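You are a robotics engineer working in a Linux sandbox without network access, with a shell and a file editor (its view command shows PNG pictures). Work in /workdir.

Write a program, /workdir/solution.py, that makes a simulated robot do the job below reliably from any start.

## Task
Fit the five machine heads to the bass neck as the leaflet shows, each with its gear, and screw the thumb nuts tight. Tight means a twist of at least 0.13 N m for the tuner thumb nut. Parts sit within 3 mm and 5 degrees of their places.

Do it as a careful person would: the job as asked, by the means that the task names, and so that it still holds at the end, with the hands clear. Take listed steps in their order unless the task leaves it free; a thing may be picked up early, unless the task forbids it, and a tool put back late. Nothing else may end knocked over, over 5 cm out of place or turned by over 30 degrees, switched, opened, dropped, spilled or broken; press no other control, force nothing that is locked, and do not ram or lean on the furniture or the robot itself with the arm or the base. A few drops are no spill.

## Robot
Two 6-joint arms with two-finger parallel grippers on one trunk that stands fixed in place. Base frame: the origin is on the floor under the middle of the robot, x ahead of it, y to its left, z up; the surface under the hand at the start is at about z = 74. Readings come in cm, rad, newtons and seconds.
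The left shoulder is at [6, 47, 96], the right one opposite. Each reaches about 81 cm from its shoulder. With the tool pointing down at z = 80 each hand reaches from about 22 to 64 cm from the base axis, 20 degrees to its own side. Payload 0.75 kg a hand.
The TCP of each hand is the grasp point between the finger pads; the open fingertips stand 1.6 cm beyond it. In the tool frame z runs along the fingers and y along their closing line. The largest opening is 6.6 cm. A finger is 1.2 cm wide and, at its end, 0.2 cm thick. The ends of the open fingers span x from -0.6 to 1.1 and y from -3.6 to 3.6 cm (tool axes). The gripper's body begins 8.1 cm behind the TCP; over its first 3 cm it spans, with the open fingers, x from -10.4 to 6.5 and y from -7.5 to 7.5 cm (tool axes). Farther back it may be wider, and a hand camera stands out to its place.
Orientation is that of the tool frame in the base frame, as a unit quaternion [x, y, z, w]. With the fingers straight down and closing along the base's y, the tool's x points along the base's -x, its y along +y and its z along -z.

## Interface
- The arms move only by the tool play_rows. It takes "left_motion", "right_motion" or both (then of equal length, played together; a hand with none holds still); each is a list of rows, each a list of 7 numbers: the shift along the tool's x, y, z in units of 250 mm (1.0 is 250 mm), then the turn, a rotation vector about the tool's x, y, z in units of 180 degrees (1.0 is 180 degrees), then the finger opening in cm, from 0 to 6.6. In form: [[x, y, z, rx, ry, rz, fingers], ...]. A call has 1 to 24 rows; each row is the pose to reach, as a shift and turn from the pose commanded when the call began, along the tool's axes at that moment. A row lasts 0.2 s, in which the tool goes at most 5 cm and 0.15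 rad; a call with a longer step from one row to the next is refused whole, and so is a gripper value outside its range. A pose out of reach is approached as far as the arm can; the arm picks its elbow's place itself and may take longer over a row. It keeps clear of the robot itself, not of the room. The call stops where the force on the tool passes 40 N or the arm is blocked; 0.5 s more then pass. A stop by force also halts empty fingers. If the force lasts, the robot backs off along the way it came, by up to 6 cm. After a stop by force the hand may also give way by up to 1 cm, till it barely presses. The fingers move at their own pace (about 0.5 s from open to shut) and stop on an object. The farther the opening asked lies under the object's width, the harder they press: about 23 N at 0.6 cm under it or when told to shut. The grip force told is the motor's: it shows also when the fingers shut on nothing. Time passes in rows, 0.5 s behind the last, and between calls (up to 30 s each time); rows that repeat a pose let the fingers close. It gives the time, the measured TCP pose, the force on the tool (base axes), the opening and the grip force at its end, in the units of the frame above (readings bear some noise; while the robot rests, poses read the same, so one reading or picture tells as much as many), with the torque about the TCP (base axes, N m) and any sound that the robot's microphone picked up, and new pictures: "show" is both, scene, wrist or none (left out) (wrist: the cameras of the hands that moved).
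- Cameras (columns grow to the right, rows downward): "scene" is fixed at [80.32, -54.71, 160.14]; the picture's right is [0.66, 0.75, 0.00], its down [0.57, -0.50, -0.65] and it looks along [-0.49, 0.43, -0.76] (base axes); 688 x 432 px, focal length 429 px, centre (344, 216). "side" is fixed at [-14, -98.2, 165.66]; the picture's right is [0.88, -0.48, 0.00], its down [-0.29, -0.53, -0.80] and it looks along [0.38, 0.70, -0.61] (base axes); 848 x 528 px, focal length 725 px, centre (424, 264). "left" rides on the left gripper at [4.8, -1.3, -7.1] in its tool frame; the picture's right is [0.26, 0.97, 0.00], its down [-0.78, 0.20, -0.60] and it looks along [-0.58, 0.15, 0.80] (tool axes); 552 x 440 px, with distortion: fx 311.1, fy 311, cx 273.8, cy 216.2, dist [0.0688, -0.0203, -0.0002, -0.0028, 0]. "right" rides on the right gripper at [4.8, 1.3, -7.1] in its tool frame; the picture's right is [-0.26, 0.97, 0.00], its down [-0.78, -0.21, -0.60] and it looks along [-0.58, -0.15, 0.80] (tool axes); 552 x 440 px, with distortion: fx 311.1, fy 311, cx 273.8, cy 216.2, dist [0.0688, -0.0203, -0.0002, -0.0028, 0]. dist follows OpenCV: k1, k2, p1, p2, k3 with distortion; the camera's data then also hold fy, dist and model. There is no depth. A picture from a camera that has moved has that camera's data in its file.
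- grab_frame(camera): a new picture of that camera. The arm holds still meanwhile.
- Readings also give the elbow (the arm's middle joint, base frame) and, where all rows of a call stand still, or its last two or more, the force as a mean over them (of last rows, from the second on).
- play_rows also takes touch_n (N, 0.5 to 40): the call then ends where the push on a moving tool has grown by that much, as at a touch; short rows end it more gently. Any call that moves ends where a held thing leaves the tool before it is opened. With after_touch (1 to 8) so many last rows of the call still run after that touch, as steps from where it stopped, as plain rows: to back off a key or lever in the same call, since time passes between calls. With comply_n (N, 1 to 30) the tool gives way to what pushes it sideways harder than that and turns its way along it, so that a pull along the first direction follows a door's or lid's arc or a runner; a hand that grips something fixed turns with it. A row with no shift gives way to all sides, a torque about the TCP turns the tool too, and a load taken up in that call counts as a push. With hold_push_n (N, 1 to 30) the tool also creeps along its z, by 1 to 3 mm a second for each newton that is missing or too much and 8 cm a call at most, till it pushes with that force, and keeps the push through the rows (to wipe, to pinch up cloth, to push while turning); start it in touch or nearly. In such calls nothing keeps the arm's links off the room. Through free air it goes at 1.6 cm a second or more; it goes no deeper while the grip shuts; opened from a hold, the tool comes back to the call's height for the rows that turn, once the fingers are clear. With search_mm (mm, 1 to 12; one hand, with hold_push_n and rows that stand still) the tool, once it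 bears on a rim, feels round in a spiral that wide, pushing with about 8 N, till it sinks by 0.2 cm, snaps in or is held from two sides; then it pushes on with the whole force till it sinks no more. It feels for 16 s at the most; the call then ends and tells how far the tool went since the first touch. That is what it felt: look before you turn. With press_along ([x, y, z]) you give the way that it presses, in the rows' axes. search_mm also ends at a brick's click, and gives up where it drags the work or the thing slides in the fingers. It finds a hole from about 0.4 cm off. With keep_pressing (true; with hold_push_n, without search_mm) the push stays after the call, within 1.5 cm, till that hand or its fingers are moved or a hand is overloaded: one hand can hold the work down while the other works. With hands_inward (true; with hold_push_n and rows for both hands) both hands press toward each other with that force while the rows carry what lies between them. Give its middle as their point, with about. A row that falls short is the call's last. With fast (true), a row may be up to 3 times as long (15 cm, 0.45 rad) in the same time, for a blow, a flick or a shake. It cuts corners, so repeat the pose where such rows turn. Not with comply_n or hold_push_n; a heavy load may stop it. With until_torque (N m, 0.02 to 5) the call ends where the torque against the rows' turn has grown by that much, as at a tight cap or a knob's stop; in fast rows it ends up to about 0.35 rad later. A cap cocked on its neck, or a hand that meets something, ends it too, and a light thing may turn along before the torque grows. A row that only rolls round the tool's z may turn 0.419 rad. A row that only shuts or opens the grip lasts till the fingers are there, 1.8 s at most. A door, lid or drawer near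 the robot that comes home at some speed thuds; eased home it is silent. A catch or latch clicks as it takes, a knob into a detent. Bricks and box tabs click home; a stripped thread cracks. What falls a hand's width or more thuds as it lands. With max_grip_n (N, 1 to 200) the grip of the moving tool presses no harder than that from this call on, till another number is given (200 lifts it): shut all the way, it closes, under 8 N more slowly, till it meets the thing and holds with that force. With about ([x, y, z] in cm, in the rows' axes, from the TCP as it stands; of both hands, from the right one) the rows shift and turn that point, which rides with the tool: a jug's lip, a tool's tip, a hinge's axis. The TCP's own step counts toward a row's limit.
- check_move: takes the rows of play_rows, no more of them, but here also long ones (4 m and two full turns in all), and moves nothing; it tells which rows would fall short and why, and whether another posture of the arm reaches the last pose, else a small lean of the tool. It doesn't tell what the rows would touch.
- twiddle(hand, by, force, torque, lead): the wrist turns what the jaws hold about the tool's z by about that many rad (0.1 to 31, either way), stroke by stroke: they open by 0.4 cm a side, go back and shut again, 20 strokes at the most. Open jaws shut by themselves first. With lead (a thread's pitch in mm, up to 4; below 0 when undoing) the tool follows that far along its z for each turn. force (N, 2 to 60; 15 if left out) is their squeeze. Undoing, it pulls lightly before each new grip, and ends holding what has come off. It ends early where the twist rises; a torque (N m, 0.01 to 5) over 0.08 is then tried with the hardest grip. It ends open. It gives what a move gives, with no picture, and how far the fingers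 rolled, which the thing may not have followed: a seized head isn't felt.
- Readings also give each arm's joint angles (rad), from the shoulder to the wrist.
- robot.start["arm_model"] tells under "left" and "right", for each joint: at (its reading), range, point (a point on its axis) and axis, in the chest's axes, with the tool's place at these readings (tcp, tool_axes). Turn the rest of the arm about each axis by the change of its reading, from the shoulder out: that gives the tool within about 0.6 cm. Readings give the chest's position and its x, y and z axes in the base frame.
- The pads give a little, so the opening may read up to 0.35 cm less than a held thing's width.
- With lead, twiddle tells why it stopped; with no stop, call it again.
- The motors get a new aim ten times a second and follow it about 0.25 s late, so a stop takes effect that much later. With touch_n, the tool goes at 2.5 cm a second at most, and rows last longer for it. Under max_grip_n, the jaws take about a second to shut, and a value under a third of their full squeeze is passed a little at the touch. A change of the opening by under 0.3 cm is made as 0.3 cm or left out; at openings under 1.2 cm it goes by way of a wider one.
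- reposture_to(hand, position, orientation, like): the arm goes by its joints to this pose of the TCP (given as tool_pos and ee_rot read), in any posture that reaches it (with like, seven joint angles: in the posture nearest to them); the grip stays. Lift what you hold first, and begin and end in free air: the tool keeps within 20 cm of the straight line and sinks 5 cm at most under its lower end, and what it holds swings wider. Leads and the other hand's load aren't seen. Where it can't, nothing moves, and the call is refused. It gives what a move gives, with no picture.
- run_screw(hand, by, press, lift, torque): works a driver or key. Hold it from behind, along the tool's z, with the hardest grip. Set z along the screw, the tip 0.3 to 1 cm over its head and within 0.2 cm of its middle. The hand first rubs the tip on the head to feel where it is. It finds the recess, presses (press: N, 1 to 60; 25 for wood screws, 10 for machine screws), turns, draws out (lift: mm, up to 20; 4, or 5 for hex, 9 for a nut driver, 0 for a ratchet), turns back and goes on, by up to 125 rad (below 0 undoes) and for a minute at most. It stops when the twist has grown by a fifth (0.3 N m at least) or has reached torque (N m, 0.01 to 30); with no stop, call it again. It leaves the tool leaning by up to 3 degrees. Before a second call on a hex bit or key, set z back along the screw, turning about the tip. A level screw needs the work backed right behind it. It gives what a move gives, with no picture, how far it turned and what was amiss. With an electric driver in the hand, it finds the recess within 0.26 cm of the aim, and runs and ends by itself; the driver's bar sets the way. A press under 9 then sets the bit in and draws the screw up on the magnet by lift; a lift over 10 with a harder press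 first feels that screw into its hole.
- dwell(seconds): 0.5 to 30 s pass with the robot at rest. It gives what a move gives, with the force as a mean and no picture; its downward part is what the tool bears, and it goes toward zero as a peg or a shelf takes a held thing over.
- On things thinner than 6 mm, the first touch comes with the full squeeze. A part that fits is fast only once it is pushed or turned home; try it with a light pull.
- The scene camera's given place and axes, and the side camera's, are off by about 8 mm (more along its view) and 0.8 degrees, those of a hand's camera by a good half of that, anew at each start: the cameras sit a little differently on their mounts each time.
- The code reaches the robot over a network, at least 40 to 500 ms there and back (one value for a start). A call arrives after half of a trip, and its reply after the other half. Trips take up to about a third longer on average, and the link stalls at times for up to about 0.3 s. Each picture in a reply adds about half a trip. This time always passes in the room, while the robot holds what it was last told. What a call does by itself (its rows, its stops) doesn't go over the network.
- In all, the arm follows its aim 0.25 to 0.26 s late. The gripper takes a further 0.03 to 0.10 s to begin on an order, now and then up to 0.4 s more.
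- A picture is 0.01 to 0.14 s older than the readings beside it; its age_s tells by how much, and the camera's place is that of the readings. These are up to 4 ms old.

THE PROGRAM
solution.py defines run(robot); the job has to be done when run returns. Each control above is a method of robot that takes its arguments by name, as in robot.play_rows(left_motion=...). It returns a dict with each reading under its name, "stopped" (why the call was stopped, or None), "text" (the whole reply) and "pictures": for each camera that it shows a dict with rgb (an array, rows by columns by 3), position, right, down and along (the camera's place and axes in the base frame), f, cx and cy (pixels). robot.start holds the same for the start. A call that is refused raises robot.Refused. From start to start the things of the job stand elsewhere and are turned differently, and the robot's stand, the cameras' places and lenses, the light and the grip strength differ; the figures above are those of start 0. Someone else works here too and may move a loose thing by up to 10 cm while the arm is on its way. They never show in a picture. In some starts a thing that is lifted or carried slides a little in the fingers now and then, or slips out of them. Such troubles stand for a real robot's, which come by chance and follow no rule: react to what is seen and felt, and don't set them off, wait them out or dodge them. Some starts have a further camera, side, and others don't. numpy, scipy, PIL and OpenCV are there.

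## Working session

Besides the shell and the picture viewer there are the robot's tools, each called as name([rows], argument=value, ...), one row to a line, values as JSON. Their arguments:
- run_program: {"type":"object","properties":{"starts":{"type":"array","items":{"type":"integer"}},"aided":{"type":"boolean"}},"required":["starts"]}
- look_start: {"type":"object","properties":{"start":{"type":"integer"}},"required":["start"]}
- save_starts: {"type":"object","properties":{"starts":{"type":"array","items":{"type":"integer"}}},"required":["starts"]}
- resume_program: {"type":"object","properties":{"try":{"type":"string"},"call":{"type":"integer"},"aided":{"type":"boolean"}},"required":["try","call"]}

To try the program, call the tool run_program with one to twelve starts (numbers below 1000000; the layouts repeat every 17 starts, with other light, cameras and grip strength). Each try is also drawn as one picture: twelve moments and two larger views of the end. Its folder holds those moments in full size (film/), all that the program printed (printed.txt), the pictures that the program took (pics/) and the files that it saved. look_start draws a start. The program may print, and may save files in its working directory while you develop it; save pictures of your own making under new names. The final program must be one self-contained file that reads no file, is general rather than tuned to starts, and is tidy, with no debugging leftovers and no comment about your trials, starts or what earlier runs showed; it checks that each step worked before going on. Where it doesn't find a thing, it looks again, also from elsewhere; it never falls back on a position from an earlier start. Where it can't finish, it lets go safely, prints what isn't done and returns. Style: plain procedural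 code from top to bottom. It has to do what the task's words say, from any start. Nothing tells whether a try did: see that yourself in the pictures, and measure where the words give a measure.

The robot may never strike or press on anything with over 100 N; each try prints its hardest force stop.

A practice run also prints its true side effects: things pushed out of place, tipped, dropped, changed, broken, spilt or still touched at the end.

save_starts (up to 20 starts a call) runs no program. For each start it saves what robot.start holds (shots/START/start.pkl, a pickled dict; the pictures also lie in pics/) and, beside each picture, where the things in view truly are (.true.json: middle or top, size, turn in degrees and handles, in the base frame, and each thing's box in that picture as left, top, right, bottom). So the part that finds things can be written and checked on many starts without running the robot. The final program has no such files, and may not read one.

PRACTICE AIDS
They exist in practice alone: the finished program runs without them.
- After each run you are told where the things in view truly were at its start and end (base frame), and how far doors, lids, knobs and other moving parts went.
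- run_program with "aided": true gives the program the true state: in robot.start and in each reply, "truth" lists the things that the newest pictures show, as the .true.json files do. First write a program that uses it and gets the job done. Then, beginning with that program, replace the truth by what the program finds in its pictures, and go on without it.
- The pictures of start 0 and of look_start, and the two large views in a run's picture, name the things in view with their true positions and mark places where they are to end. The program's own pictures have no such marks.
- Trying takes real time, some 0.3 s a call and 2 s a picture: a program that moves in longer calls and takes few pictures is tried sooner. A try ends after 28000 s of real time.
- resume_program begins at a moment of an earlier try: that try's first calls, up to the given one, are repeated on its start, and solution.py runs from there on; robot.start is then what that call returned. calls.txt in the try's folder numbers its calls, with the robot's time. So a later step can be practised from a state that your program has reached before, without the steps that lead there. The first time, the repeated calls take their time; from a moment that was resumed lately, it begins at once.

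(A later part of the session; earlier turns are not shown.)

```bash
cd /workdir && for s in 63 17 18 19 20 21 24 25 30 31 32 33; do echo "== $s"; grep -E "^(Trying|And then|While|Skipped|Giving|SHOVE|CLEAR)" runs/050_start$s/out.txt | cut -c1-100 | sort | uniq -c | sort -rn; done
```

```text
== 63
      2 Trying again: no machine head lies where one was seen
      1 Trying again: the thumb nut doesn't go in
      1 Trying again: the machine head doesn't go in
      1 SHOVE 79 4.001596761080652 right stud [-10.6  26.1  77. ] [10.6  7.8 83. ] [ -0. -11.   0.]
      1 CLEAR? [10.3  5.6 75.9] inf inf
== 17
     24 Trying again: no thumb nut lies where one was seen
     11 Skipped a view: the left hand's camera can't get a view
      8 Skipped a view: the right hand's camera can't get a view
      1 Trying again: the right hand was stopped: stopped in row 5 (right hand): the held thing left the too
      1 Trying again: no gear lies where one was seen
      1 Giving up: a thumb nut can't be fitted
== 18
      9 Trying again: no hand can get hold of the gear
      3 Skipped a view: the left hand's camera can't get a view
      2 Skipped a view: the right hand's camera can't get a view
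      1 Trying again: the right hand was stopped: stopped in row 6 (right hand): the held thing left the too
      1 Trying again: the left hand was stopped: stopped in row 10 (left hand): the held thing left the tool
      1 Trying again: no gear lies where one was seen
      1 And then: the right hand's camera can't get a view
== 19
      3 Skipped a view: the right hand's camera can't get a view
      1 Trying again: no thumb nut lies where one was seen
      1 Trying again: no machine head lies where one was seen
      1 CLEAR? [  1.4 -39.6  75.4] inf inf
== 20
== 21
      1 Trying again: the right hand was stopped: stopped in row 5 (right hand): the held thing left the too
      1 Trying again: no machine head lies where one was seen
== 24
      1 Trying again: the right hand was stopped: stopped in row 10 (right hand): the held thing left the to
      1 Trying again: no thumb nut lies where one was seen
      1 Trying again: no machine head lies where one was seen
      1 Skipped a view: the right hand's camera can't get a view
      1 CLEAR? [-2.   6.6 75.8] 0.06067287769427988 1.8648724544621356
== 25
      2 Trying again: no machine head lies where one was seen
      1 Trying again: the left hand was stopped: stopped in row 4 (left hand): the held thing left the tool;
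      1 Trying again: no thumb nut lies where one was seen
      1 CLEAR? [-3.  10.4 75.8] 0.015216705244158813 2.280165365256028
== 30
      1 Trying again: no thumb nut lies where one was seen
      1 Trying again: no hand can get hold of the gear
      1 Trying again: no gear lies where one was seen
== 31
      1 Trying again: the machine head sits too crooked in the fingers
== 32
      1 Trying again: the left hand was stopped: stopped in row 3 (left hand): the held thing left the tool;
== 33
      4 Trying again: no machine head lies where one was seen
      1 Skipped a view: the left hand's camera can't get a view
```

View /workdir/runs/050_start17/film.png

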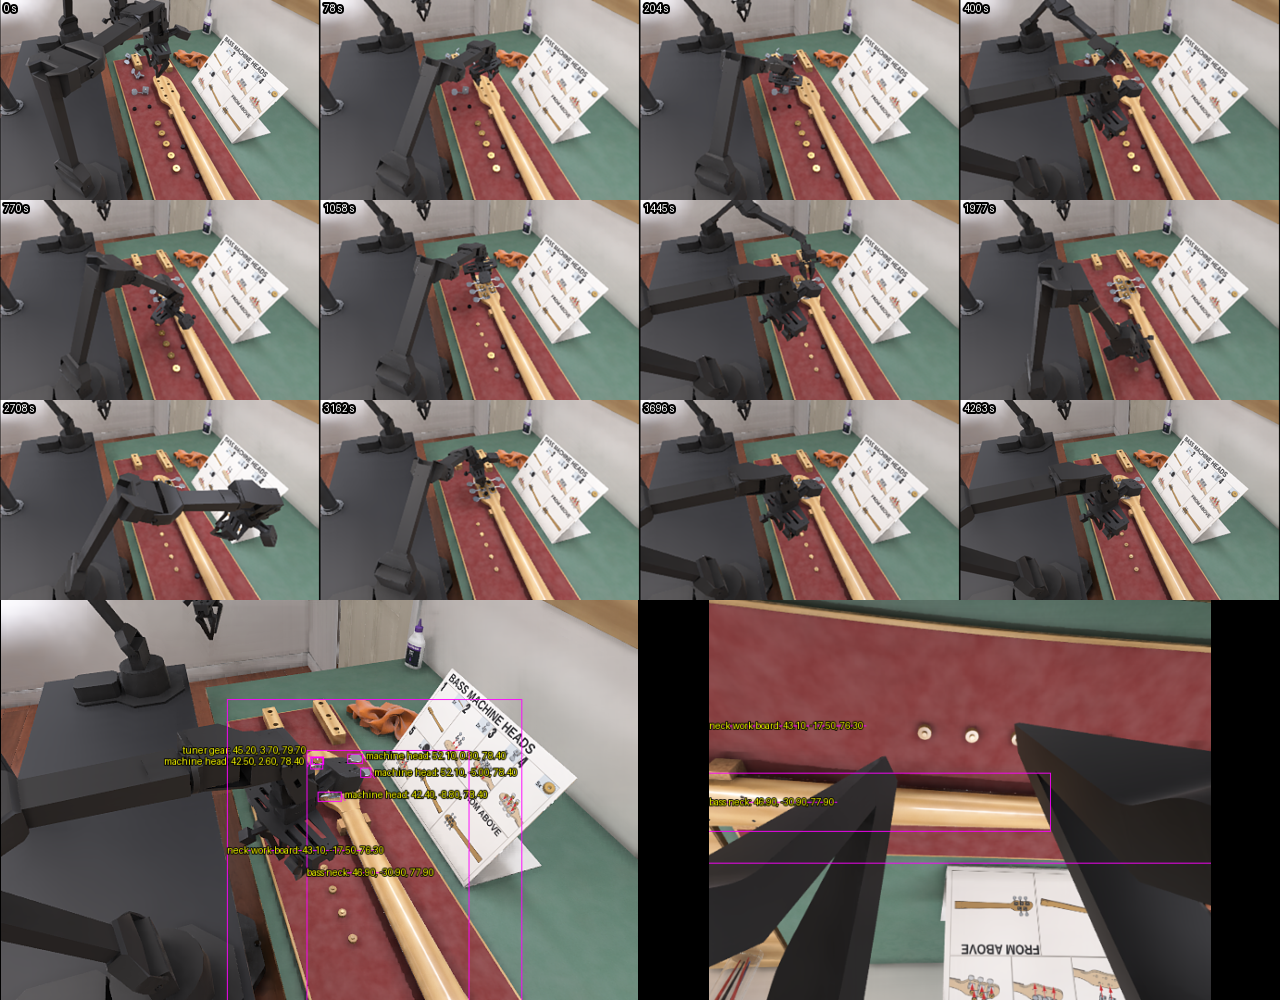

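```bash
cd /workdir && cat src/45_survey.py src/55_find.py; ls runs/050_start17 | head -30; head -40 runs/050_start17/out.txt | cut -c1-150
```

```text
def axes_for(lean, toward, roll):
    """Axes whose z points down, leaning toward a bearing, and whose x points away from the bearing roll."""
    return turn(lean * np.array([np.sin(toward), -np.cos(toward), 0])) @ rot_z(roll) @ DOWN


LOOKING = 4.2   # the least opening that leaves the camera a free view between the fingers
BEARINGS = np.arange(-180, 180, 20) * np.pi / 180
CAMERA_AXES = np.array([axes_for(lean, toward, roll) for lean in (0.15, 0.4, 0.65, 0.85)
                        for toward in BEARINGS[::1 if lean > 0.5 else 2] for roll in BEARINGS])


def viewpoints(hand, target, distance_, steepest):
    """Tool poses from which the hand's camera has a free view of the target."""
    R = CAMERA_AXES[-CAMERA_AXES[:, 2, 2] > np.cos(steepest)]
    C = np.tile(np.eye(4), (len(R), 1, 1))
    C[:, :3, :3], C[:, :3, 3] = R, target - R @ (distance_ * unit([0, -0.12, 1]))
    T = C @ inv(mount(hand))
    sight = target + unit(C[:, None, :3, 3] - target) * np.arange(1.5, 9)[:, None]
    T = T[(slack(joints_for(hand, T)) > 0.1) & (distance(FURNITURE, sight, 1).min(1) > 0.6)]
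    return T[room(T, gripper_points(max(job.arm[hand].width, LOOKING))[::2], obstacles()) > 1.8]


def look(hand, target, distance_, count=1, steepest=0.9, earlier=()):
    """The earlier pictures of the target and so many more, all from well different directions."""
    park(OTHER[hand])
    arm, views = job.arm[hand], list(earlier)
    for farther in (1, 1.2, 1.5, 1.9):
        choices = viewpoints(hand, target, distance_ * farther, steepest)
        if len(choices) > 15:
            break
    if not len(choices):
        raise Trouble("the %s hand's camera can't get a view" % hand)
    joints, directions = joints_for(hand, choices), unit((choices @ mount(hand))[:, :3, 3] - target)
    for _ in range(count):
        apart = np.min([np.ones(len(choices))] + [norm(directions - unit(camera(view)[:3, 3] - target), axis=1) for view in views], 0)
        travel(hand, choices[np.argmax(apart - 0.1 * abs(joints - arm.q).max(1) + 0.3 * np.minimum(slack(joints), 0.4))])
        views.append(snap(hand, max(arm.opening, LOOKING)))
    return views


def find_board(hand):
    """Look about until the holes of the headstock are found, first where the other hand has seen them."""
    s, views = SIDE[hand], []
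    for _ in range(4 if job.arm[OTHER[hand]].views else 0):
        views = look(hand, HEADSTOCK, 25, 1, 0.7, views)
        if calibrate(hand, views[-1]):
            return True
    for x, y in [(51, 3), (51, 3 + 10 * s), (51, 3 - 10 * s), (60, 0), (42, 0), (55, -20), (55, 25)]:
        for roll, distance_ in ((0.5 * s, 30), (1.0 * s, 25)):
            R = axes_for(0.05, roll, roll)
            q = inverse(hand, pose(R, [x, y, NECK_TOP] - R @ apply(MOUNT[hand], [0, 0, distance_])))
            if slack(q) > -0.1:
                follow(hand, thinned(hand, joint_way(job.arm[hand].q, q)))
                if calibrate(hand, snap(hand)):
                    return True
    return False


def calibrate_arm(hand, count=10):
    """Take the pictures of the holes that teach the most about the arm."""
    arm = job.arm[hand]
    random, choices, lessons = np.random.default_rng(0), [], []
    targets = [(HEADSTOCK, d) for d in (15, 17, 19, 22, 26)] + [(HOLES[10:14].mean(0), 20), (HOLES[14:].mean(0), 22)]
    for target, distance_ in targets[:7 if hand == "left" else 5]:
        poses = viewpoints(hand, target, distance_, 0.7)
        poses = poses[room(poses, gripper_points(WIDE)[::3], [CLUTTER]) > 2.5] if len(poses) else poses
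        choices += list(random.permutation(poses)[:18])
    for T in choices:
        view = SimpleNamespace(**{**vars(arm.views[0]), "q": joints_for(hand, T), "maps": {}})
        pixels = project(view, apply(inv(camera(view)), HOLES))
        free = (pixels[:, 1] < 140) | (abs(pixels[:, 0] - view.K[0, 2]) < 0.45 * pixels[:, 1])
        view.holes = {k: pixels[k] for k in np.nonzero(in_frame(view, pixels, 15) & free)[0]}
        J = np.stack([hole_misses(view, arm.calibration + 1e-5 * e) / 1e-5 for e in np.eye(18)], 1) \
            if len(view.holes) > 5 else np.zeros((1, 18))
        lessons.append(J.T @ J / 0.5 ** 2)
    for _ in range(min(3 * count, len(choices))):
        if len(arm.views) >= count:
            return
        ways = abs(joints_for(hand, np.array(choices)) - arm.q).max(1)
        gains = np.linalg.slogdet(arm.information + np.array(lessons))[1] - np.linalg.slogdet(arm.information)[1]
        k = np.argmax(gains / (1 + ways * (3 if len(arm.views) < 3 else 0.5)))
        lessons.pop(k)
        try:
            travel(hand, choices.pop(k))
        except Trouble:
            continue
        calibrate(hand, snap(hand))
    raise Trouble("the %s arm can't be calibrated" % hand)


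# ---------------------------------------------------------------- finding the parts

SEARCHED = (-20.2, -53), (19, 72)   # the bench from its near edge to the leaflet
WOOD_CUTS = {z: (distance(WOOD, np.stack(np.meshgrid(np.arange(-10, 20, 0.2), np.arange(-55, 55, 0.2), [z]), -1)[:, :, 0]) < 0.1)
             .astype(np.float32) for z in (77.8, 78.6, 79.1)}


def behind_wood(eye, points):
    """1 for each point that the neck or a rack hides from the eye."""
    behind = np.zeros(points.shape[:2], np.float32)
    for z, cut in WOOD_CUTS.items():
        share = (z - points[..., 2:]) / np.maximum(eye[2] - points[..., 2:], 0.1)
        crossing = (points + share * (eye - points))[..., :2]
        behind = np.maximum(behind, sample(cut, (crossing + [10, 55]) / 0.2) * (share[..., 0] > 0))
    return behind


def evidence(views, look, points, blur):
    """How much the pictures agree that each point has this look."""
    flat = points.reshape(len(points), -1, 3)
    total, count = np.zeros(flat.shape[:2], np.float32), np.zeros(flat.shape[:2], np.float32)
    for view in views:
        local = apply(inv(camera(view)), flat)
        pixels = project(view, local)
        seen = (in_frame(view, pixels) & (local[..., 2] > 4)) * (1 - sample(hidden(view).astype(np.float32), pixels))
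        seen *= 1 - behind_wood(camera(view)[:3, 3], flat)
        like = cv2.GaussianBlur(likeness(view, look), (0, 0), blur * view.K[0, 0] / max(np.median(local[..., 2]), 10))
        total += seen * np.log(sample(like, pixels) + 0.08)
        count += seen
    return (np.exp(total / np.maximum(count, 0.01)) - 0.08).reshape(points.shape[:-1]) * (count > 0.5).reshape(points.shape[:-1])


def rivals(shape):
    """The known parts that leave no room for another of this shape: its like, and those that were seen clearly."""
    return [part for part in job.parts if part.shape is shape or part.seat is not None or part.quality > 0.65]


def candidates(views, shape, low, high):
    """Places in a stretch of the bench where such a part may lie, the likeliest first."""
    cell, low, high = 0.3, np.maximum(low, SEARCHED[0]), np.minimum(high, SEARCHED[1])
    xs, ys, zs = np.arange(low[0], high[0], cell), np.arange(low[1], high[1], cell), np.arange(74.5, 80.6, 0.7)
    points = np.stack(np.meshgrid(xs, ys, zs, indexing="ij"), -1)
    height = distance(FURNITURE, points)
    field = evidence(views, shape.look, points, 0.15) * (height > 0.25) * (height < shape.size / 2)
    field *= (distance(solids_of(rivals(shape)), points, 1.0) > 0.6).all(2, keepdims=True)
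    top = ndimage.gaussian_filter(field.max(2), shape.size / 4 / cell) - ndimage.gaussian_filter(field.max(2), shape.size * 0.7 / cell)
    peaks = np.argwhere((top == ndimage.maximum_filter(top, int(0.7 * shape.size / cell))) & (top > 0.06))
    levels = ndimage.gaussian_filter(field, [shape.size / 4 / cell] * 2 + [0.5]).argmax(2)
    return [points[i, j, levels[i, j]] for i, j in sorted(peaks, key=lambda p: -top[tuple(p)])]


def cover(views, shape, T):
    """How much of the part's silhouette has its look, and by how many pixels that outweighs the rest."""
    like = np.concatenate([likeness(view, shape.look)[silhouette(view, M @ T, shape) > hidden(view)] for view, M in views])
    return like.sum() / max(len(like), 1), (2 * like - 1).sum()


def guesses(views, shape, near, count):
    """Rough poses that put the part's core where the pictures show its look."""
    cell, half = 0.25, 32
    steps = np.arange(-half, half + 1) * cell
    field = evidence(views, shape.look, near + np.stack(np.meshgrid(steps, steps, steps, indexing="ij"), -1), 0.2).ravel()
    strides = np.array([len(steps) ** 2, len(steps), 1])
    reach = np.arange(-4, 5) * (2 if shape is HEAD else 1)
    shifts = corners(reach, reach, reach[1:-1] * 1.5).astype(int)
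    cores = np.round((shape.core - shape.middle) @ np.swapaxes(shape.turns, 1, 2) / cell).astype(int)
    starts, moves = ((cores + half) @ strides).astype(np.int32), (shifts @ strides).astype(np.int32)
    lows = (shape.turns[:, 2] @ (np.vstack(shape.pieces)[::3] - shape.middle).T).min(1)
    scores = np.stack([field[starts + m].mean(1) for m in moves], 1)
    scores[near[2] + shifts[:, 2] * cell + lows[:, None] < TABLE_TOP - 0.5] = 0
    found = []
    for k in np.argsort(-scores.max(1))[:count]:
        R = shape.turns[k]
        found.append(pose(R, near + shifts[scores[k].argmax()] * cell - R @ shape.middle))
    return found


def standing(shape, near):
    """The pose of a gear or nut that stands level on whatever is under this place."""
    pegs = [T for T in shape.usual if norm((T[:3, 3] - near)[:2]) < 1]
    line = near * [1, 1, 0] + np.arange(TABLE_TOP, near[2] + 0.3, 0.05)[:, None] * UP
    return pegs[0] if pegs else pose(p=near * [1, 1, 0] + line[distance(BENCH + WOOD, line) < 0.01, 2].max(initial=TABLE_TOP) * UP)


def blanked(view, mask):
    return SimpleNamespace(**{**vars(view), "maps": {**view.maps, "hidden": mask | hidden(view)}})


def past_wood(view, z):
    """The view with the wood blanked out where it hides the level z."""
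    C, (rows, columns) = camera(view), view.rgb.shape[:2]
    pixels = np.stack(np.meshgrid(np.arange(1, columns, 3), np.arange(1, rows, 3)), -1)
    behind = behind_wood(C[:3, 3], on_level(view, C, pixels, z).reshape(*pixels.shape[:2], 3))
    return blanked(view, (cv2.resize(behind, (columns, rows)) > 0.9).astype(np.uint8))


def contrast(views, T):
    """How much blacker than most of its surroundings a nut at T is where that shows best. Shadows score low."""
    best = 0.0
    for view, M in views:
        inside, like = silhouette(view, M @ T, NUT), likeness(view, NUT.look)
        around = cv2.dilate(inside, np.ones((15, 15), np.uint8)) > cv2.dilate(inside, np.ones((7, 7), np.uint8))
        if around.any():
            best = max(best, like[inside > 0].mean() - np.percentile(like[around], 75))
    return best


def locate(views, shape, near, likely=()):
    """The pose of the part that lies near a place, and how well it fits (0 to 1). Standing level is preferred."""
    views = [v for v in views if in_frame(v, project(v, apply(inv(camera(v)), near)), 20)]
    views = [past_wood(view, near[2]) for view in views] if shape is NUT else views
    sights, starts, best = on_board(views), [], (None, 0.0, -np.inf)
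    if not views:
        return best[:2]
    rough = sorted(guesses(views, shape, near, 120), key=lambda T: -cover(sights, shape, T)[1])
    for T in [T for T in [*likely, *shape.usual] if norm(apply(T, shape.middle) - near) < shape.size] + rough:
        if len(starts) < (8 if shape is HEAD else 4) and all(gap(T, other)[1] > 0.5 for other, _, _ in starts):
            starts.append((T, shape.doubt, 0.0))
    if shape is not HEAD:
        starts.append((standing(shape, near), [1, 1, 0.02, 1e-3, 1e-3, 1e-3], 0.3))
    for T, spread, favour in starts:
        T, share = fit(shape, sights, T, spread, [10, 8, 6, 4, 3, 2])
        like, area = cover(sights, shape, T)
        if area * (0.5 + share) + favour * abs(area) > best[2]:
            best = T, min(share, like), area * (0.5 + share) + favour * abs(area)
    return best[0], best[1] * (ramp(contrast(sights, best[0]), 0.2, 0.68) if shape is NUT else 1)


def shows_hole(views, T, z):
    """Above zero if the pictures show a hole in the nut's end at z, below zero if they show none."""
    vote = 0.0
    for view, M in on_board(views):
        facing = -unit(apply(M @ T, [0, 0, z])) @ (M @ T)[:3, 2] * np.sign(z - NUT.middle[2])
        bright = view.rgb.mean(2, dtype=np.float32) + 3
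        inner, outer = (np.median(sample(bright, project(view, apply(M @ T, circle(r, 16, z)))[None])) for r in (0.12, 0.52))
        vote += max(facing - 0.2, 0) * (0.82 - inner / outer)
    return vote


def right_way_up(views, shape, T):
    """A gear has no top; a nut has its hole at the lower end."""
    over = turned(np.eye(4), [np.pi, 0, 0], shape.middle)
    T = T @ over if T[2, 2] < 0 and shape is not HEAD else T
    return T @ over if shape is NUT and shows_hole(views, T, 1.1) > shows_hole(views, T, 0) else T


def middle_of(part):
    return apply(part.T, part.shape.middle)


def nearer_hand(place):
    return min(SIDE, key=lambda hand: norm((shoulder(hand) - job.arm[hand].calibration[12:15] - place)[:2]))


def overlaps(shape, T, parts):
    return np.mean(distance(solids_of(parts), apply(T, shape.core)) < 0.35) > 0.15


def plausible(part, T):
    """Whether a part can be at this pose: on the bench, resting on something, and not inside anything."""
    core, others = apply(T, part.shape.core), part_solids(part)
    gaps = distance(GROUND + others, apply(T, np.vstack(part.shape.pieces)))
    return gaps.min() < 0.7 and np.mean(distance(BENCH + WOOD, core) < -0.25) < 0.35 and SEARCHED[0][0] < core[:, 0].mean() < SEARCHED[1][0]


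def loose(shape):
    return [part for part in job.parts if part.shape is shape and part.seat is None]


def forget(parts):
    job.parts = [part for part in job.parts if all(part is not gone for gone in parts)]


def list_parts(views, shape, low, high):
    """Add the parts of this shape that the pictures show in a stretch of the bench; of too many, the clearest stay."""
    tried = []
    for _ in range(2):
        places = [p for p in candidates(views, shape, low, high) if all(norm(p - old) > 0.5 for old in tried)][:12]
        tried += places
        for T, quality in sorted([locate(views, shape, p) for p in places], key=lambda found: -found[1]):
            quality += 0.15 * (quality > 0 and any(gap(T, usual)[0] < 0.5 for usual in shape.usual))
            part = SimpleNamespace(shape=shape, T=T, quality=quality, seat=None, tries=0, flats=0, firm=0, worked=[])
            if quality > shape.faint and not overlaps(shape, T, rivals(shape)) and plausible(part, T):
                job.parts.append(part)
    wanted = len(SEATS) - sum(part.shape is shape and part.seat is not None for part in job.parts)
    forget(sorted(loose(shape), key=lambda part: -part.quality)[wanted + (shape is HEAD):])


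def survey(shapes):
    """Look over the whole bench, each time from other places, and list the loose parts of these shapes anew."""
    views, again = [], job.surveys > 0
    job.surveys += 1
    for x, y in [(-10, 4), (-10, -12), (-10, -28), (10, -28), (10, -12), (10, 4),
                 (10, 21), (-10, 20), (-10, 37), (-10, 54), (8, 56), (9, 39)]:
        target = np.array([x, y, MAT_TOP + 1]) + again * job.random.uniform(-4, 4, 3) * [1, 1, 0]
        try:
            views += look(nearer_hand(target), target, 30, 1, 0.7 if again else 0.45)
        except Trouble as trouble:
            print("Skipped a view:", trouble)
    [keep(v, 'survey') for v in views]  # DEV
    for shape in shapes:
        forget(loose(shape))
        list_parts(views, shape, *SEARCHED)


def inspect(part):
    """Take a close look at a loose part and at the heads around it. If it isn't there, it is struck off the list."""
    shape, near = part.shape, middle_of(part)
    views = look(nearer_hand(near), near, 19 if shape is HEAD else 14, 3)
    T, part.quality = locate(views, shape, near, [part.T])
    alike = [other for other in job.parts if other.shape is shape and other is not part]
    [keep(v, 'inspect', shape=shape.look, **({} if T is None else {'H': T})) for v in views]  # DEV
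    if part.quality < shape.clear or not plausible(part, T) or overlaps(shape, T, [other for other in alike if other.seat is not None]):
        forget([part])
        list_parts(views, shape, near[:2] - 11, near[:2] + 11)
        raise Trouble("no %s lies where one was seen" % shape.name)
    part.T = right_way_up(views, shape, T)
    forget([other for other in alike if overlaps(shape, other.T, [part])])
    if shape is HEAD:
        list_parts(views, HEAD, near[:2] - 9, near[:2] + 9)


def past_others(view, part):
    """The view with those parts blanked out that may stand in front of this one."""
    mask, M = hidden(view), inv(camera(view))
    for other in job.parts:
        if other is not part and middle_of(other)[2] > middle_of(part)[2] - 0.2 and norm(middle_of(other) - middle_of(part)) < 12:
            mask = mask | cv2.dilate(silhouette(view, M @ other.T, other.shape), np.ones((9, 9), np.uint8))
    return blanked(view, mask)


def refit(part, views, spread, reaches=(6, 4, 3, 2), start=None):
    """The part's pose as these pictures have it, and whether they show it at all. The spread is in the board's axes."""
    sights = on_board([past_others(view, part) for view in views])
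    T = part.T if start is None else start
    T, share = fit(part.shape, sights, T, spread, reaches, pose(p=apply(T, part.shape.middle)))
    return T, min(share, cover(sights, part.shape, T)[0])
calls.txt
cp_brass.pkl
cp_metal.pkl
cp_nut0.pkl
cp_nut1.pkl
cp_nut2.pkl
cp_nut3.pkl
cp_over.pkl
film
film.png
log.pkl
out.txt
pics
printed.txt
solution.py
machine head [-1.1 56.8 75.6] 0.88
machine head [-7.9 51.3 76.6] 0.86
machine head [ 5.7 44.3 76.9] 0.86
machine head [-6.6 32.9 76.9] 0.84
machine head [-7.2 18.9 76.9] 0.84
gear [ -6.2 -20.3  76.5] 0.9
gear [ -6.2 -25.9  76.5] 0.85
gear [-6.2 -3.5 76.5] 0.82
gear [ -6.2 -14.7  76.5] 0.8
gear [-6.2 -9.1 76.5] 0.77
thumb nut [10.7 -4.3 75.9] 0.82
thumb nut [-6.7  8.1 75.9] 0.81
thumb nut [-13.8   8.8  75.8] 0.76
thumb nut [ -0.1 -17.6  75.9] 0.72
thumb nut [ -0.  -30.6  75.8] 0.71
checkpoint over call 71 clock 144.6
PLAN 77 t191 machine head 0 right plate 28.0 [-5.6 18.8 77.6] tilt 57.0 [ 6.1 17.4 79.6] 0.46 q 0.85
   last look q 0.93 [-0.01 -0.07  0.04] 1.1
   last look q 0.91 [-0.02  0.    0.  ] 0.3
85 t212 r at part at [-5.62 18.27 79.11] F [-4.1 -5.3  3.6] M [-0.12  0.12  0.02] w 4.19 g 0 miss [0.1  0.06 0.06] [ 0.2 -0.5  0.1] 
86 t213 r shut at [-5.66 18.32 79.09] F [-4.2 -5.4  3.2] M [-0.13  0.03 -0.01] w 3.01 g 32 miss [0.06 0.1  0.03] [ 0.2 -0.4  0.2] 
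   hold n 364 share 0.97 like 0.95 w 3.01 [ 0.01  0.01 -0.06] [ 0.1 -0.8 -0.5]
   hold n 370 share 0.95 like 0.95 w 3.01 [ 0.01  0.02 -0.02] [-0.7 -0.9 -0.5]
92 t226 r lower 3.40 got [-0.05  0.09  3.43] at [ 6.08 16.42 84.13] F [16.6 14.7 -4.2] M [-0.16  0.11 -0.04] w 3.01 g 32 
   hold n 372 share 0.95 like 0.95 w 3.01 [ 0.    0.02 -0.04] [-0.8 -1.1 -0.5]
   holes [[-0.0, -0.01, 0.0], [-0.0, -0.01, 0.0], [-0.0, -0.01, 0.0], [0.01, -0.02, 0.0], [0.0, -0.01, 0.0]]
94 t229 r lower 3.50 got [-0.12  0.09  3.46] at [ 6.01 16.4  83.78] F [1.6 0.9 2.7] M [-0.09  0.12  0.01] w 3.01 g 32 
95 t230 r lower 3.40 got [-0.07  0.03  3.24] at [ 6.08 16.35 83.57] F [-15.2 -11.8   0.3] M [ 0.03 -0.07 -0.09] w 3.01 g 32 
96 t231 r lower 3.30 got [0.09 0.01 3.26] at [ 6.22 16.33 83.58] F [11.5 10.2 -4.4] M [-0.02 -0.1  -0.1 ] w 3.01 g 32 
97 t232 r lower 2.90 got [0.12 0.03 3.28] at [ 6.25 16.34 83.6 ] F [ 5.7  4.5 -2.9] M [ 0.05  0.   -0.13] w 3.01 g 32 
98 t234 r lower 2.98 got [0.07 0.01 3.3 ] at [ 6.2  16.33 83.62] F [10.   9.8 -3.8] M [-0.01  0.09 -0.1 ] w 3.01 g 32 
99 t235 r lift 0.85 got [ 0.06 -0.02  0.86] at [ 6.25 16.31 84.48] F [ 3.1  1.9 -6.9] M [ 0.09 -0.08  0.06] w 3.01 g 32 
   hold n 370 share 0.96 like 0.95 w 3.01 [ 0.    0.02 -0.04] [-0.7 -1.1 -0.5]
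   holes [[-0.01, 0.0, 0.0], [-0.01, 0.0, 0.0], [-0.01, 0.0, 0.0], [-0.01, -0.0, 0.0], [-0.01, 0.0, 0.0]]
101 t238 r lower 3.70 got [ 0.25 -0.02  4.16] at [ 6.27 16.31 84.47] F [14.6 12.1 -2.6] M [-0.2   0.13 -0.04] w 3.01 g 32 
102 t239 r lower 3.60 got [ 0.04 -0.16  3.38] at [ 6.06 16.17 83.7 ] F [1.6 0.5 3. ] M [-0.17  0.15  0.01] w 3.01 g 32 
103 t240 r lower 3.50 got [-0.11 -0.13  3.26] at [ 5.92 16.2  83.59] F [-10.   -9.4   0.7] M [-0.09  0.    0.2 ] w 3.01 g 32 
104 t241 r lower 3.10 got [0.08 0.01 3.19] at [ 6.1  16.34 83.51] F [-13.  -11.8   1. ] M [ 0.02 -0.04 -0.15] w 3.01 g 32 
105 t243 r lower 2.89 got [ 0.11 -0.09  2.86] at [ 6.13 16.24 83.18] F [-6.3 -5.4  0.7] M [ 0.09 -0.04 -0.13] w 3.01 g 32 
106 t244 r lower 2.56 got [ 0.12 -0.09  2.45] at [ 6.14 16.25 82.78] F [-12.3 -11.7   0.3] M [-0.12  0.02  0.17] w 3.01 g 32 
```

```bash
cd /workdir && cat dev/lib.py dev/show.py dev/tools.py; cat src/60_grasps.py
```

```text
LOG=[]
import sys,glob,pickle,time; sys.path.insert(0,'/workdir/dev')
for _f in sorted(glob.glob('/workdir/src/*.py')): exec(compile(open(_f).read(),_f,'exec'))
if 'begin' not in globals(): exec(open('/workdir/dev/init.py').read())
from sheet import sheet
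from plot import plot
np.set_printoptions(suppress=True,precision=3,linewidth=200)
exec(open('/workdir/dev/rect.py').read())
exec(open('/workdir/dev/mock.py').read())
import json
def truth(st):
    """things in the board frame, from the saved start of the same layout"""
    T={}
    for f in glob.glob('/workdir/shots/%d/pics/*.true.json'%(st%17)):
        for t in json.load(open(f))['things']: T[(t['name'],tuple(t['centre']))]=t
    B=[(43.1,-17.5),(43.1,-12.5),(48.1,-17.5),(48.1,-22.5),(48.1,-7.5),(38.1,-12.5),(48.1,-17.5),(53.1,-12.5),(48.1,-17.5),(48.1,-12.5),(48.1,-7.5),(48.1,-17.5),(58.1,-17.5),(43.1,-2.5),(48.1,-12.5),(48.1,-17.5),(43.1,-7.5)][st%17]
    out={'machine head':[],'tuner gear':[],'tuner thumb nut':[]}
    for (n,c),t in T.items():
        if n in out: out[n].append((np.array(c)-[*B,0],t['tilt'],t['yaw']))
    return dict(metal=out['machine head'],brass=out['tuner gear'],black=out['tuner thumb nut']),B

def load(run):
    d=pickle.load(open(sorted(glob.glob('/workdir/runs/%s*/log.pkl'%run),key=len)[0],'rb')); job.arm=d['arm']; job.parts=[]
    for e in d['log']:
        if 'view' in e and e['view'].rgb.ndim<3: e['view'].rgb=cv2.imdecode(e['view'].rgb,1)
    return d['log']
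SH={'metal':HEAD,'brass':GEAR,'black':NUT}
class _U(pickle.Unpickler):
    def persistent_load(s, i): return SH[i]
def load_cp(path):
    vars(job).update(_U(open(glob.glob('/workdir/runs/'+path)[0],'rb')).load()['job'])
def pic_views(run,lo=1,hi=9999):
    out=[]
    for f in sorted(glob.glob('/workdir/runs/%s/pics/*.json'%run)):
        b=f.split('/')[-1][:-5]
        if 'true' in b: continue
        n,h=b.split('_')[:2]
        if h not in SIDE or not lo<=int(n)<=hi: continue
        j=json.load(open(f)); j=j.get('camera',j)
        C=pose(Rotation.from_matrix(np.stack([j[k] for k in ('right','down','along')],1)).as_matrix(),j['position'])
        q=inverse(h,C@inv(MOUNT[h])); rgb=cv2.imread(f[:-5]+'.png')[...,::-1].copy()
        out.append(SimpleNamespace(n=int(n),hand=h,q=q,width=6.6,K=np.array([[j['f'],0,j['cx']],[0,j['fy'],j['cy']],[0,0,1]]),dist=np.array(j['dist'],float),rgb=rgb,maps={},gains=np.ones(3,np.float32),other=(np.array([0.,0,1.5,0,1.5,0]),6.6)))
    return out
def survey_views(run):
    d=_U(open("/workdir/runs/%s/cp_over.pkl"%run,"rb")).load(); vars(job).update(d["job"])
    V=[e['view'] for e in load(run) if e['tag']=='survey'][:12]; vars(job).update(d["job"])
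    if V: return V
    return survey_views_old(run)
def survey_views_old(run,count=12,upto=None):
    """the last pictures before the first checkpoint, with that checkpoint loaded"""
    d=_U(open('/workdir/runs/%s/cp_over.pkl'%run,'rb')).load(); vars(job).update(d['job'])
    V=pic_views(run,1,140); k=[i for i in range(1,len(V)) if V[i].hand=='left' and V[i-1].hand=='right'][0]
    nr=sum(nearer_hand(np.array([x,y,76.3]))=='right' for x,y in [(-10, 4), (-10, -12), (-10, -28), (10, -28), (10, -12), (10, 4),(10, 21), (-10, 20)])
    V=V[k-nr:k-nr+12]
    for v in V:
        v.gains=np.exp(-np.median(job.arm[v.hand].casts[-15:],0)).astype(np.float32)
        s=SIDE[OTHER[v.hand]]; v.other=(inverse(OTHER[v.hand],pose(rot_z(s*0.3)@DOWN,[27,-s*42,100])),6.6)
    return V
def marked(v,t,sc=0.7):
    im=v.rgb.copy()
    for k,col in (('metal',(0,255,255)),('brass',(255,0,255)),('black',(0,255,0))):
        for p,_,_ in t[k]:
            l=apply(inv(camera(v)),p)
            if l[2]>3: cv2.circle(im,tuple(project(v,l).astype(int).tolist()),22,col,1)
    return cv2.resize(im,None,fx=sc,fy=sc,interpolation=cv2.INTER_AREA)
exec(open('/workdir/dev/lib.py').read())
run=sys.argv[1]; tags=sys.argv[2].split(','); cols=int(sys.argv[3]); sc=float(sys.argv[4]); pad=int(sys.argv[5]) if len(sys.argv)>5 else 0
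L=load(run)
SH={'metal':HEAD,'brass':GEAR,'black':NUT}; ims=[];lab=[]
for e in L:
    if 'view' not in e: continue
    if tags!=['all'] and e['tag'] not in tags and str(e['n']) not in tags: continue
    v=e['view']; sh=SH[e.get('shape','metal')]
    if 'H' in e or 'held' in e:
        M=inv(e['C'])@e['H'] if 'H' in e else inv(mount(v.hand))@e['held']
        ims.append(draw(v,M,sh,sc,pad,full=not pad))
    else: ims.append(cv2.resize(v.rgb,None,fx=sc if not pad else 0.6,fy=sc if not pad else 0.6))
    lab.append('%d %s'%(e['n'],e['tag']))
sheet(ims,'v/a.png',cols,labels=lab)
# ---- development helpers
import pickle as _pk, time as _time, os as _os
np.set_printoptions(suppress=True, precision=3, linewidth=200)
class Counted:
    def __init__(self, robot, n=0):
        self.r, self.n, self.start, self.Refused = robot, n, robot.start, robot.Refused
    def __getattr__(self, name):
        f = getattr(self.r, name)
        def g(**kw):
            self.n += 1
            r = f(**kw)
            if r.get('stopped') or 'out of reach' in r['text']:
                print('  !', self.n, name, ' | '.join(l for l in r['text'].split('\n') if not any(l.startswith(p) for p in ('clock','left_','right_','chest')))[:300])
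            return r
        return g
LOG = []
def keep(view, tag='', **kw):
    small = SimpleNamespace(**{**vars(view), 'maps': {}, 'rgb': cv2.imencode('.jpg', view.rgb, [1, 95, cv2.IMWRITE_JPEG_SAMPLING_FACTOR, cv2.IMWRITE_JPEG_SAMPLING_FACTOR_444])[1]})
    LOG.append(dict(tag=tag, view=small, parts=[(p.shape.look, p.T, p.seat) for p in job.parts], C=camera(view), n=job.robot.n, tools={h: tool(h) for h in SIDE}, q={h: job.arm[h].q for h in SIDE},
                    widths={h: job.arm[h].width for h in SIDE}, **kw))
    return view
def _strip():
    for a in job.arm.values():
        for v in a.views: v.maps = {}
    for e in LOG:
        if 'view' in e: e['view'].maps = {}
_out = open('out.txt', 'w')
_print = print
def print(*a, **k):
    _print(*a, **k, file=_out); _out.flush()
    if a and str(a[0]).startswith(('Giving', 'Not done', 'All five', 'While')): _print(*a)
class _P(_pk.Pickler):
    def persistent_id(s, o):
        for sh in (HEAD, GEAR, NUT):
            if o is sh: return sh.look
class _U(_pk.Unpickler):
    def persistent_load(s, i): return dict(metal=HEAD, brass=GEAR, black=NUT)[i]
def save():
    _strip()
    arms = {h: SimpleNamespace(**{**vars(a), 'part': None}) for h, a in job.arm.items()}
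    _pk.dump(dict(log=LOG, arm=arms), open('log.pkl', 'wb'))
def checkpoint(name):
    _strip()
    d = {k: v for k, v in vars(job).items() if k not in ('robot', 'reply')}
    with open('cp_%s.pkl' % name, 'wb') as f: _P(f).dump(dict(job=d, n=job.robot.n))
    print('checkpoint', name, 'call', job.robot.n, 'clock', job.reply['clock'])
def restore(robot, path):
    d = _U(open(path, 'rb')).load()
    vars(job).update(d['job'])
    job.robot = Counted(robot, d['n'])
    for p in job.parts: p.shape = dict(metal=HEAD, brass=GEAR, black=NUT)[p.shape.look]
    note(robot.start)
    for p in job.parts: vars(p).setdefault('flats', 0); vars(p).setdefault('firm', 0); vars(p).setdefault('worked', [])
    if not hasattr(job, 'neck'): job.neck, job.tight = np.zeros(3), set()
def guarded(f):
    import traceback
    def run(robot):
        try: f(robot)
        except Exception as e:
            print(traceback.format_exc()); _print('FAILED', repr(e))
        finally: save()
    return run
def tell(hand, tag='', goal=None):
    a = job.arm[hand]; T = tool(hand)
    s = '' if goal is None else ' miss %s %s' % ((T[:3, 3] - goal[:3, 3]).round(2), np.degrees(turn_of(T[:3, :3] @ goal[:3, :3].T)).round(1))
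    print('%d t%.0f %s %s at %s F %s M %s w %.2f g %.0f%s %s' % (job.robot.n, job.reply['clock'], hand[0], tag, T[:3, 3].round(2), a.force, a.moment, a.width, job.reply[hand + '_grip_force'], s, job.reply['stopped'] or ''))
def said():
    t=job.reply['text']; return ' | '.join(l for l in t.split('\n') if not any(l.startswith(p) for p in ('clock','left_','right_','chest','left joints','right joints')))


# ---------------------------------------------------------------- grasps, and the way from one to the next

TIP = np.array([0.39, 0.0, 1.62])   # the middle of the fingertips' edge
LEANS = np.radians([-62, -58, -54, -50, -46, -41, -35, -28, -20, -10, 0, 10, 20, 28, 35, 41, 46, 50, 54, 58, 62])


def pinches(name, frame, depth, bearings, leans, width, play_, cost):
    """Grasps about the frame's z: the fingers close across it and their lowest corner lies depth below its origin."""
    grasps = []
    for bearing in np.radians(bearings):
        for lean in leans:
            R, edge = DOWN @ rot_y(lean), 0.51 * np.sign(lean)
            corner = np.array([edge * np.cos(2 * lean), 0, -depth])
            T = frame @ pose(rot_z(bearing)) @ pose(R, corner - R @ (TIP - [edge, 0, 0]))
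            grasps.append(SimpleNamespace(name=name, T=T, width=width, opening=width + 2 * play_, cost=cost + 0.3 * lean ** 2))
    return grasps


def fits_round(shape, grasp):
    """Whether the fingers pass the rest of the part as they close."""
    dense = np.linspace(1.62, -6, 40)
    fingers = np.vstack([finger(side, opening, dense) for side in (-1, 1)
                         for opening in np.linspace(grasp.width + 0.3, grasp.opening + 0.2, 3)])
    fingers = np.vstack([fingers, (fingers[:-2] + fingers[2:]) / 2])
    return distance(shape.solids, apply(grasp.T, fingers)).min() > 0.11


def head_grasps():
    round_ = np.arange(0, 360, 7.5)
    grasps = pinches("stud and worm", pose(p=[0, 1.0, 0.7]), 0.38, (0, 180), LEANS, 2.69, 0.55, 0.0)
    grasps += pinches("stud", pose(p=[0, 0, 0.7]), 0.38, round_, LEANS, 0.68, 0.6, 0.9)
    for leans, cost in (LEANS[LEANS >= 0], 0.1), (LEANS[LEANS < 0], 0.9):
        grasps += pinches("plate", pose(p=[0, 0, 0.09]), 0.4, (90, 270), leans, 3.08, 0.55, cost)
    grasps += pinches("paddle", pose(p=PADDLE), 0.5, range(0, 360, 30), LEANS[4:-4:2], 3.3, 0.55, 0.8)
    for a in np.radians(range(0, 360, 30)):
        grasps += pinches("post", pose(rot_z(a) @ rot_y(np.pi / 2), [0, 0, -1.9]), 0.5, (0, 180), LEANS[4:-4:2], 1.38, 0.6, 0.6)
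    grasps += pinches("post", pose(rot_x(np.pi), [0, 0, -1.9]), 0.5, range(0, 360, 30), LEANS[7:-7:3], 1.38, 0.6, 0.6)
    return [grasp for grasp in grasps if fits_round(HEAD, grasp)]


def nut_grasps():
    """The first kind serves to screw a nut on; the others get it out of a corner or turn it up."""
    middle = pose(p=NUT.middle)
    grasps = pinches("rim", middle, 0.35, [0], np.r_[LEANS, np.radians([-52, -48])], 1.75, 0.575, 0.0)
    grasps += pinches("top", middle, -0.05, [0], LEANS[3:-3], 1.75, 0.35, 0.7)
    for tilt in (-0.22, 0.22):
        grasps += pinches("top", middle @ pose(rot_x(tilt)), 0.05, [0], LEANS[3:-3], 1.75, 0.35, 0.9)
    grasps += pinches("foot", middle @ pose(rot_x(np.pi)), 0.35, [0], LEANS[::2], 1.75, 0.575, 0.0)
    for along, cost in (0, 0.2), (-0.3, 0.9), (0.3, 0.9):
        grasps += pinches("side", middle @ pose(rot_y(np.pi / 2), along * UP), 0.3, (0, 180), LEANS[6:-6], 1.75, 0.35, cost)
    return grasps + pinches("ends", middle @ pose(rot_y(np.pi / 2)), 0.3, (90, 270), LEANS[6:-6], 1.1, 0.45, 0.2)


def tilted(up):
    """The turns, at all bearings, that make this direction of a part point up."""
    return [rot_z(a) @ Rotation.align_vectors([UP], [up])[0].as_matrix() for a in np.radians(range(0, 360, 20))]


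SPINS = np.array([pose(rot_z(a)) for a in np.radians(range(0, 360, 10))])
HEAD.grasps, HEAD.spins = head_grasps(), SPINS[:1]
GEAR.grasps, GEAR.spins = pinches("rim", pose(p=[0, 0, 0.35]), 0.25, [0], LEANS, 2.65, 0.5, 0.0), SPINS
NUT.grasps, NUT.spins = nut_grasps(), SPINS
# How each part is laid down for another grasp, the best way first; and further ways, from which it may topple into that one.
HEAD.rests, HEAD.detours = tilted([0.1, -0.844, 0.527]), tilted([0.2, -0.98, 0]) + tilted([-0.45, -0.3, 0.84]) + tilted([0, -0.14, -0.99])
GEAR.rests, GEAR.detours = [np.eye(3)], []
NUT.rests, NUT.detours = [np.eye(3)] * 3 + [rot_z(a) @ rot_y(np.pi / 2) for a in np.radians(range(0, 360, 45))], []
# How far each part needs room to rise, and how far it is lifted before it can be drawn back along the fingers.
HEAD.rise, GEAR.rise, NUT.rise = 4.0, 1.8, 1.6
HEAD.lift, GEAR.lift, NUT.lift = 4.0, 1.8, 0.4
# Fingers that stand closer than this don't hold the part, whichever way it has turned.
HEAD.thinnest, GEAR.thinnest, NUT.thinnest = 0.25, 0.55, 0.9
# How far a part may be from where it was seen (board's axes), and how far it may slide in the fingers (tool's axes).
HEAD.shift, HEAD.slide = [0.3, 0.3, 0.05, 0.02, 0.02, 0.03], [0.2, 0.06, 0.2, 0.15, 0.15, 0.15]
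GEAR.shift = NUT.shift = [0.3, 0.3, 0.01, 0.002, 0.002, 0.002]
GEAR.slide = NUT.slide = [0.1, 0.02, 0.1, 0.005, 0.05, 0.005]


def backed(T, by):
    """Tool poses drawn back along the fingers."""
    return T @ pose(p=[0, 0, -by])


def grasp_costs(hand, grasps, places, solids, rise):
    """How awkward each grasp is on a part at each of these places, with room to rise; infinite if it can't be done."""
    T = (places[:, None] @ np.array([grasp.T for grasp in grasps])).reshape(-1, 4, 4)
    openings, costs = np.tile([grasp.opening for grasp in grasps], len(places)), np.full(len(T), np.inf)
    for opening in np.unique(openings):
        k, points = np.flatnonzero((openings == opening) & (T[:, 2, 2] < -0.4)), gripper_points(opening)
        if len(k):
            reach = np.min([slack(joints_for(hand, P)) for P in (T[k], backed(T[k], 3), shifted(T[k], rise * UP))], 0)
            k, reach = k[reach > 0.01], reach[reach > 0.01]
            free = room(T[k], points, solids, 0.1) > 0.05
            k, reach = k[free], reach[free]
            beside = np.minimum(room(shifted(T[k], 0.4 * UP), points, solids, 0.45), room(backed(T[k], 3), points, solids, 0.45))
            tight = 2.5 * (0.45 - beside) + 12 * np.maximum(0.3 - reach, 0) ** 2 + 0.4 * (1 + T[k, 2, 2])
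            costs[k] = np.where(beside > 0.05, tight, np.inf)
    return costs.reshape(len(places), -1) + [grasp.cost for grasp in grasps]


def cost_table(choices, places, spins, solids, rise):
    """The costs by place, by spin about the part's axis, and by choice of hand and grasp."""
    table = np.zeros((len(places) * len(spins), len(choices)))
    for hand in SIDE:
        own = [k for k, choice in enumerate(choices) if choice[0] == hand]
        if own and len(places):
            table[:, own] = grasp_costs(hand, [choices[k][1] for k in own], (places[:, None] @ spins).reshape(-1, 4, 4), solids, rise)
    return table.reshape(len(places), len(spins), len(choices))


def easiest(shape, choices, places, solids, rise):
    """For each place and each choice of hand and grasp: the least cost, and the part's pose spun to suit it."""
    table = cost_table(choices, places, shape.spins, solids, rise)
    return table.min(1), places[:, None] @ shape.spins[table.argmin(1)]


def eased(solids, give):
    """The obstacles made this much smaller, but for the height of the bench and the mat."""
    return shrunk(solids[:len(BENCH)], [give, give, 0]) + shrunk(solids[len(BENCH):], give)


GIVES = (0, 0.2, 0.4)   # by how much the margins are given up, step by step, where nothing else is possible
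NOTCH = np.radians(5)
STROKES = {3: 1.5, 4: 0.8, 5: 0.55, 6: 0.4, 9: 0.0}   # half a stroke's length in notches, and what its shortness costs


def strokes(choices, place, solids):
    """For each choice of hand and grasp, the best stroke about a stud: its cost, the nut's pose midway, half its length."""
    spins = np.array([pose(rot_z(a)) for a in np.arange(72) * NOTCH])
    fit_ = [k for k, (_, grasp) in enumerate(choices) if grasp.name == "rim"]
    table = np.full((len(spins), len(choices)), np.inf)
    for give in GIVES:
        table[:, fit_] = cost_table([choices[k] for k in fit_], place[None], spins, eased(solids, give), NUT.rise)[0]
        costs = np.vstack([np.max([np.roll(table, k, 0) for k in range(-half, half + 1)], 0) + extra for half, extra in STROKES.items()])
        if np.isfinite(costs).any():
            break
    kind, spin = np.divmod(costs.argmin(0), len(spins))
    return costs.min(0), place @ spins[spin], np.array(list(STROKES))[kind] * NOTCH


def all_choices(shape):
    return [(hand, grasp) for hand in SIDE for grasp in shape.grasps]


def resting_places(part, rests):
    """Poses, turned as these rests are, in which the part lies free on the mat between the two arms."""
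    shape, solids, places = part.shape, obstacles(part)[len(BENCH):], []
    spots = corners((-12, -9), range(4, 29, 6), [0]) if shape is HEAD else corners((-13.5, -10.5), range(-8, 23, 6), [0])
    for spot in spots:
        for R in rests:
            low = (np.vstack(shape.pieces) @ R[2]).min()
            places.append(pose(R, (spot - R @ shape.middle) * [1, 1, 0] + (MAT_TOP - low) * UP))
    places = np.array(places)
    points = skin(shape.solids, 1.0) @ np.swapaxes(places[:, :3, :3], 1, 2) + places[:, None, :3, 3]
    places = places[(distance(solids, points).min(1) > (1.2 if shape is HEAD else 2.5)) & (points[..., 0].min(1) > -16.5)]
    return job.random.permutation(places)[:60 if shape is HEAD else 16]


def pick_costs(part, choices, solids):
    """What it costs to take the part where it lies. Grasps that failed there cost more, and tight ones come last."""
    for give in GIVES:
        costs, poses = (row[0] for row in easiest(part.shape, choices, part.T[None], eased(solids, give), part.shape.rise))
        if np.isfinite(costs).any():
            break
    for k, (hand, grasp) in enumerate(choices):
        costs[k] += sum(0.7 * (gap(T, poses[k] @ grasp.T) < np.array([2, 0.35])).all() for other, T in job.failed if other == hand)
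    return costs + 3 * give, poses


def with_rests(part, choices, table, poses, rests):
    """The likelier choices, with their costs and poses at the start, at the goal and at places on the mat."""
    count = 110 if part.shape is HEAD else 30
    usable = [np.argsort(row + job.random.uniform(0, 1.5, len(row)))[:min(np.isfinite(row).sum(), count)] for row in table]
    chosen = np.unique(np.concatenate([*usable, [table.sum(0).argmin()]]))
    choices = [choices[k] for k in chosen]
    more = easiest(part.shape, choices, shifted(resting_places(part, rests), 0.1 * UP), obstacles(part), 3)
    return choices, np.vstack([table[:, chosen], more[0]]), np.vstack([poses[:, chosen], shifted(more[1], -0.1 * UP)])


def best_move(shape, choices, table, poses):
    """The first move of the cheapest chain to the goal, or else the one that leaves the part lying best."""
    to_go = np.r_[np.inf, 0, 40 - 10 * poses[2:, 0, 2, :3] @ shape.rests[0][2]]
    for _ in range(3):
        onward = (table + to_go[:, None]).min(0)
        to_go[2:] = np.minimum(to_go[2:], 0.6 + (table[2:] + onward).min(1))
    total = table[0] + table + to_go[:, None]
    place, k = np.unravel_index(total.argmin(), total.shape)
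    return SimpleNamespace(hand=choices[k][0], grasp=choices[k][1], start=poses[0, k], end=poses[place, k], last=place == 1,
                           cost=total[place, k])


def plan(part, goal):
    """The next move of a part toward its goal: straight there, or to a place on the mat that serves better.

    With no goal, any place on the mat will do. Gives the hand, the grasp, the part's pose before and after as the
    grasp has them, and whether that is the goal.
    """
    shape, solids, choices = part.shape, obstacles(part), all_choices(part.shape)
    first = pick_costs(part, choices, solids)
    if goal is None:
        last = np.full(len(choices), np.inf), first[1]
    elif shape is NUT:
        last = strokes(choices, goal, solids)
    else:
        costs, ends = easiest(shape, choices, np.array([goal, shifted(goal, 0.4 * UP)]), solids, shape.rise)
        higher = np.isinf(costs[0]) & [grasp.name == "plate" for _, grasp in choices]
        last = np.where(higher, costs[1], costs[0]), np.where(higher[:, None, None], ends[1], ends[0])
    ends = choices, np.array([first[0], last[0]]), np.array([first[1], last[1]])
    step = best_move(shape, *ends)
    if np.isinf(step.cost) or step.cost > last[0].min() + 1.2:
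        step = best_move(shape, *with_rests(part, *ends, shape.rests))
    if np.isinf(step.cost):
        step = best_move(shape, *with_rests(part, *ends, shape.detours + tilted(part.T[2, :3])))
    if np.isinf(step.cost):
        raise Trouble("no hand can get hold of the %s" % shape.name)
    return step
```

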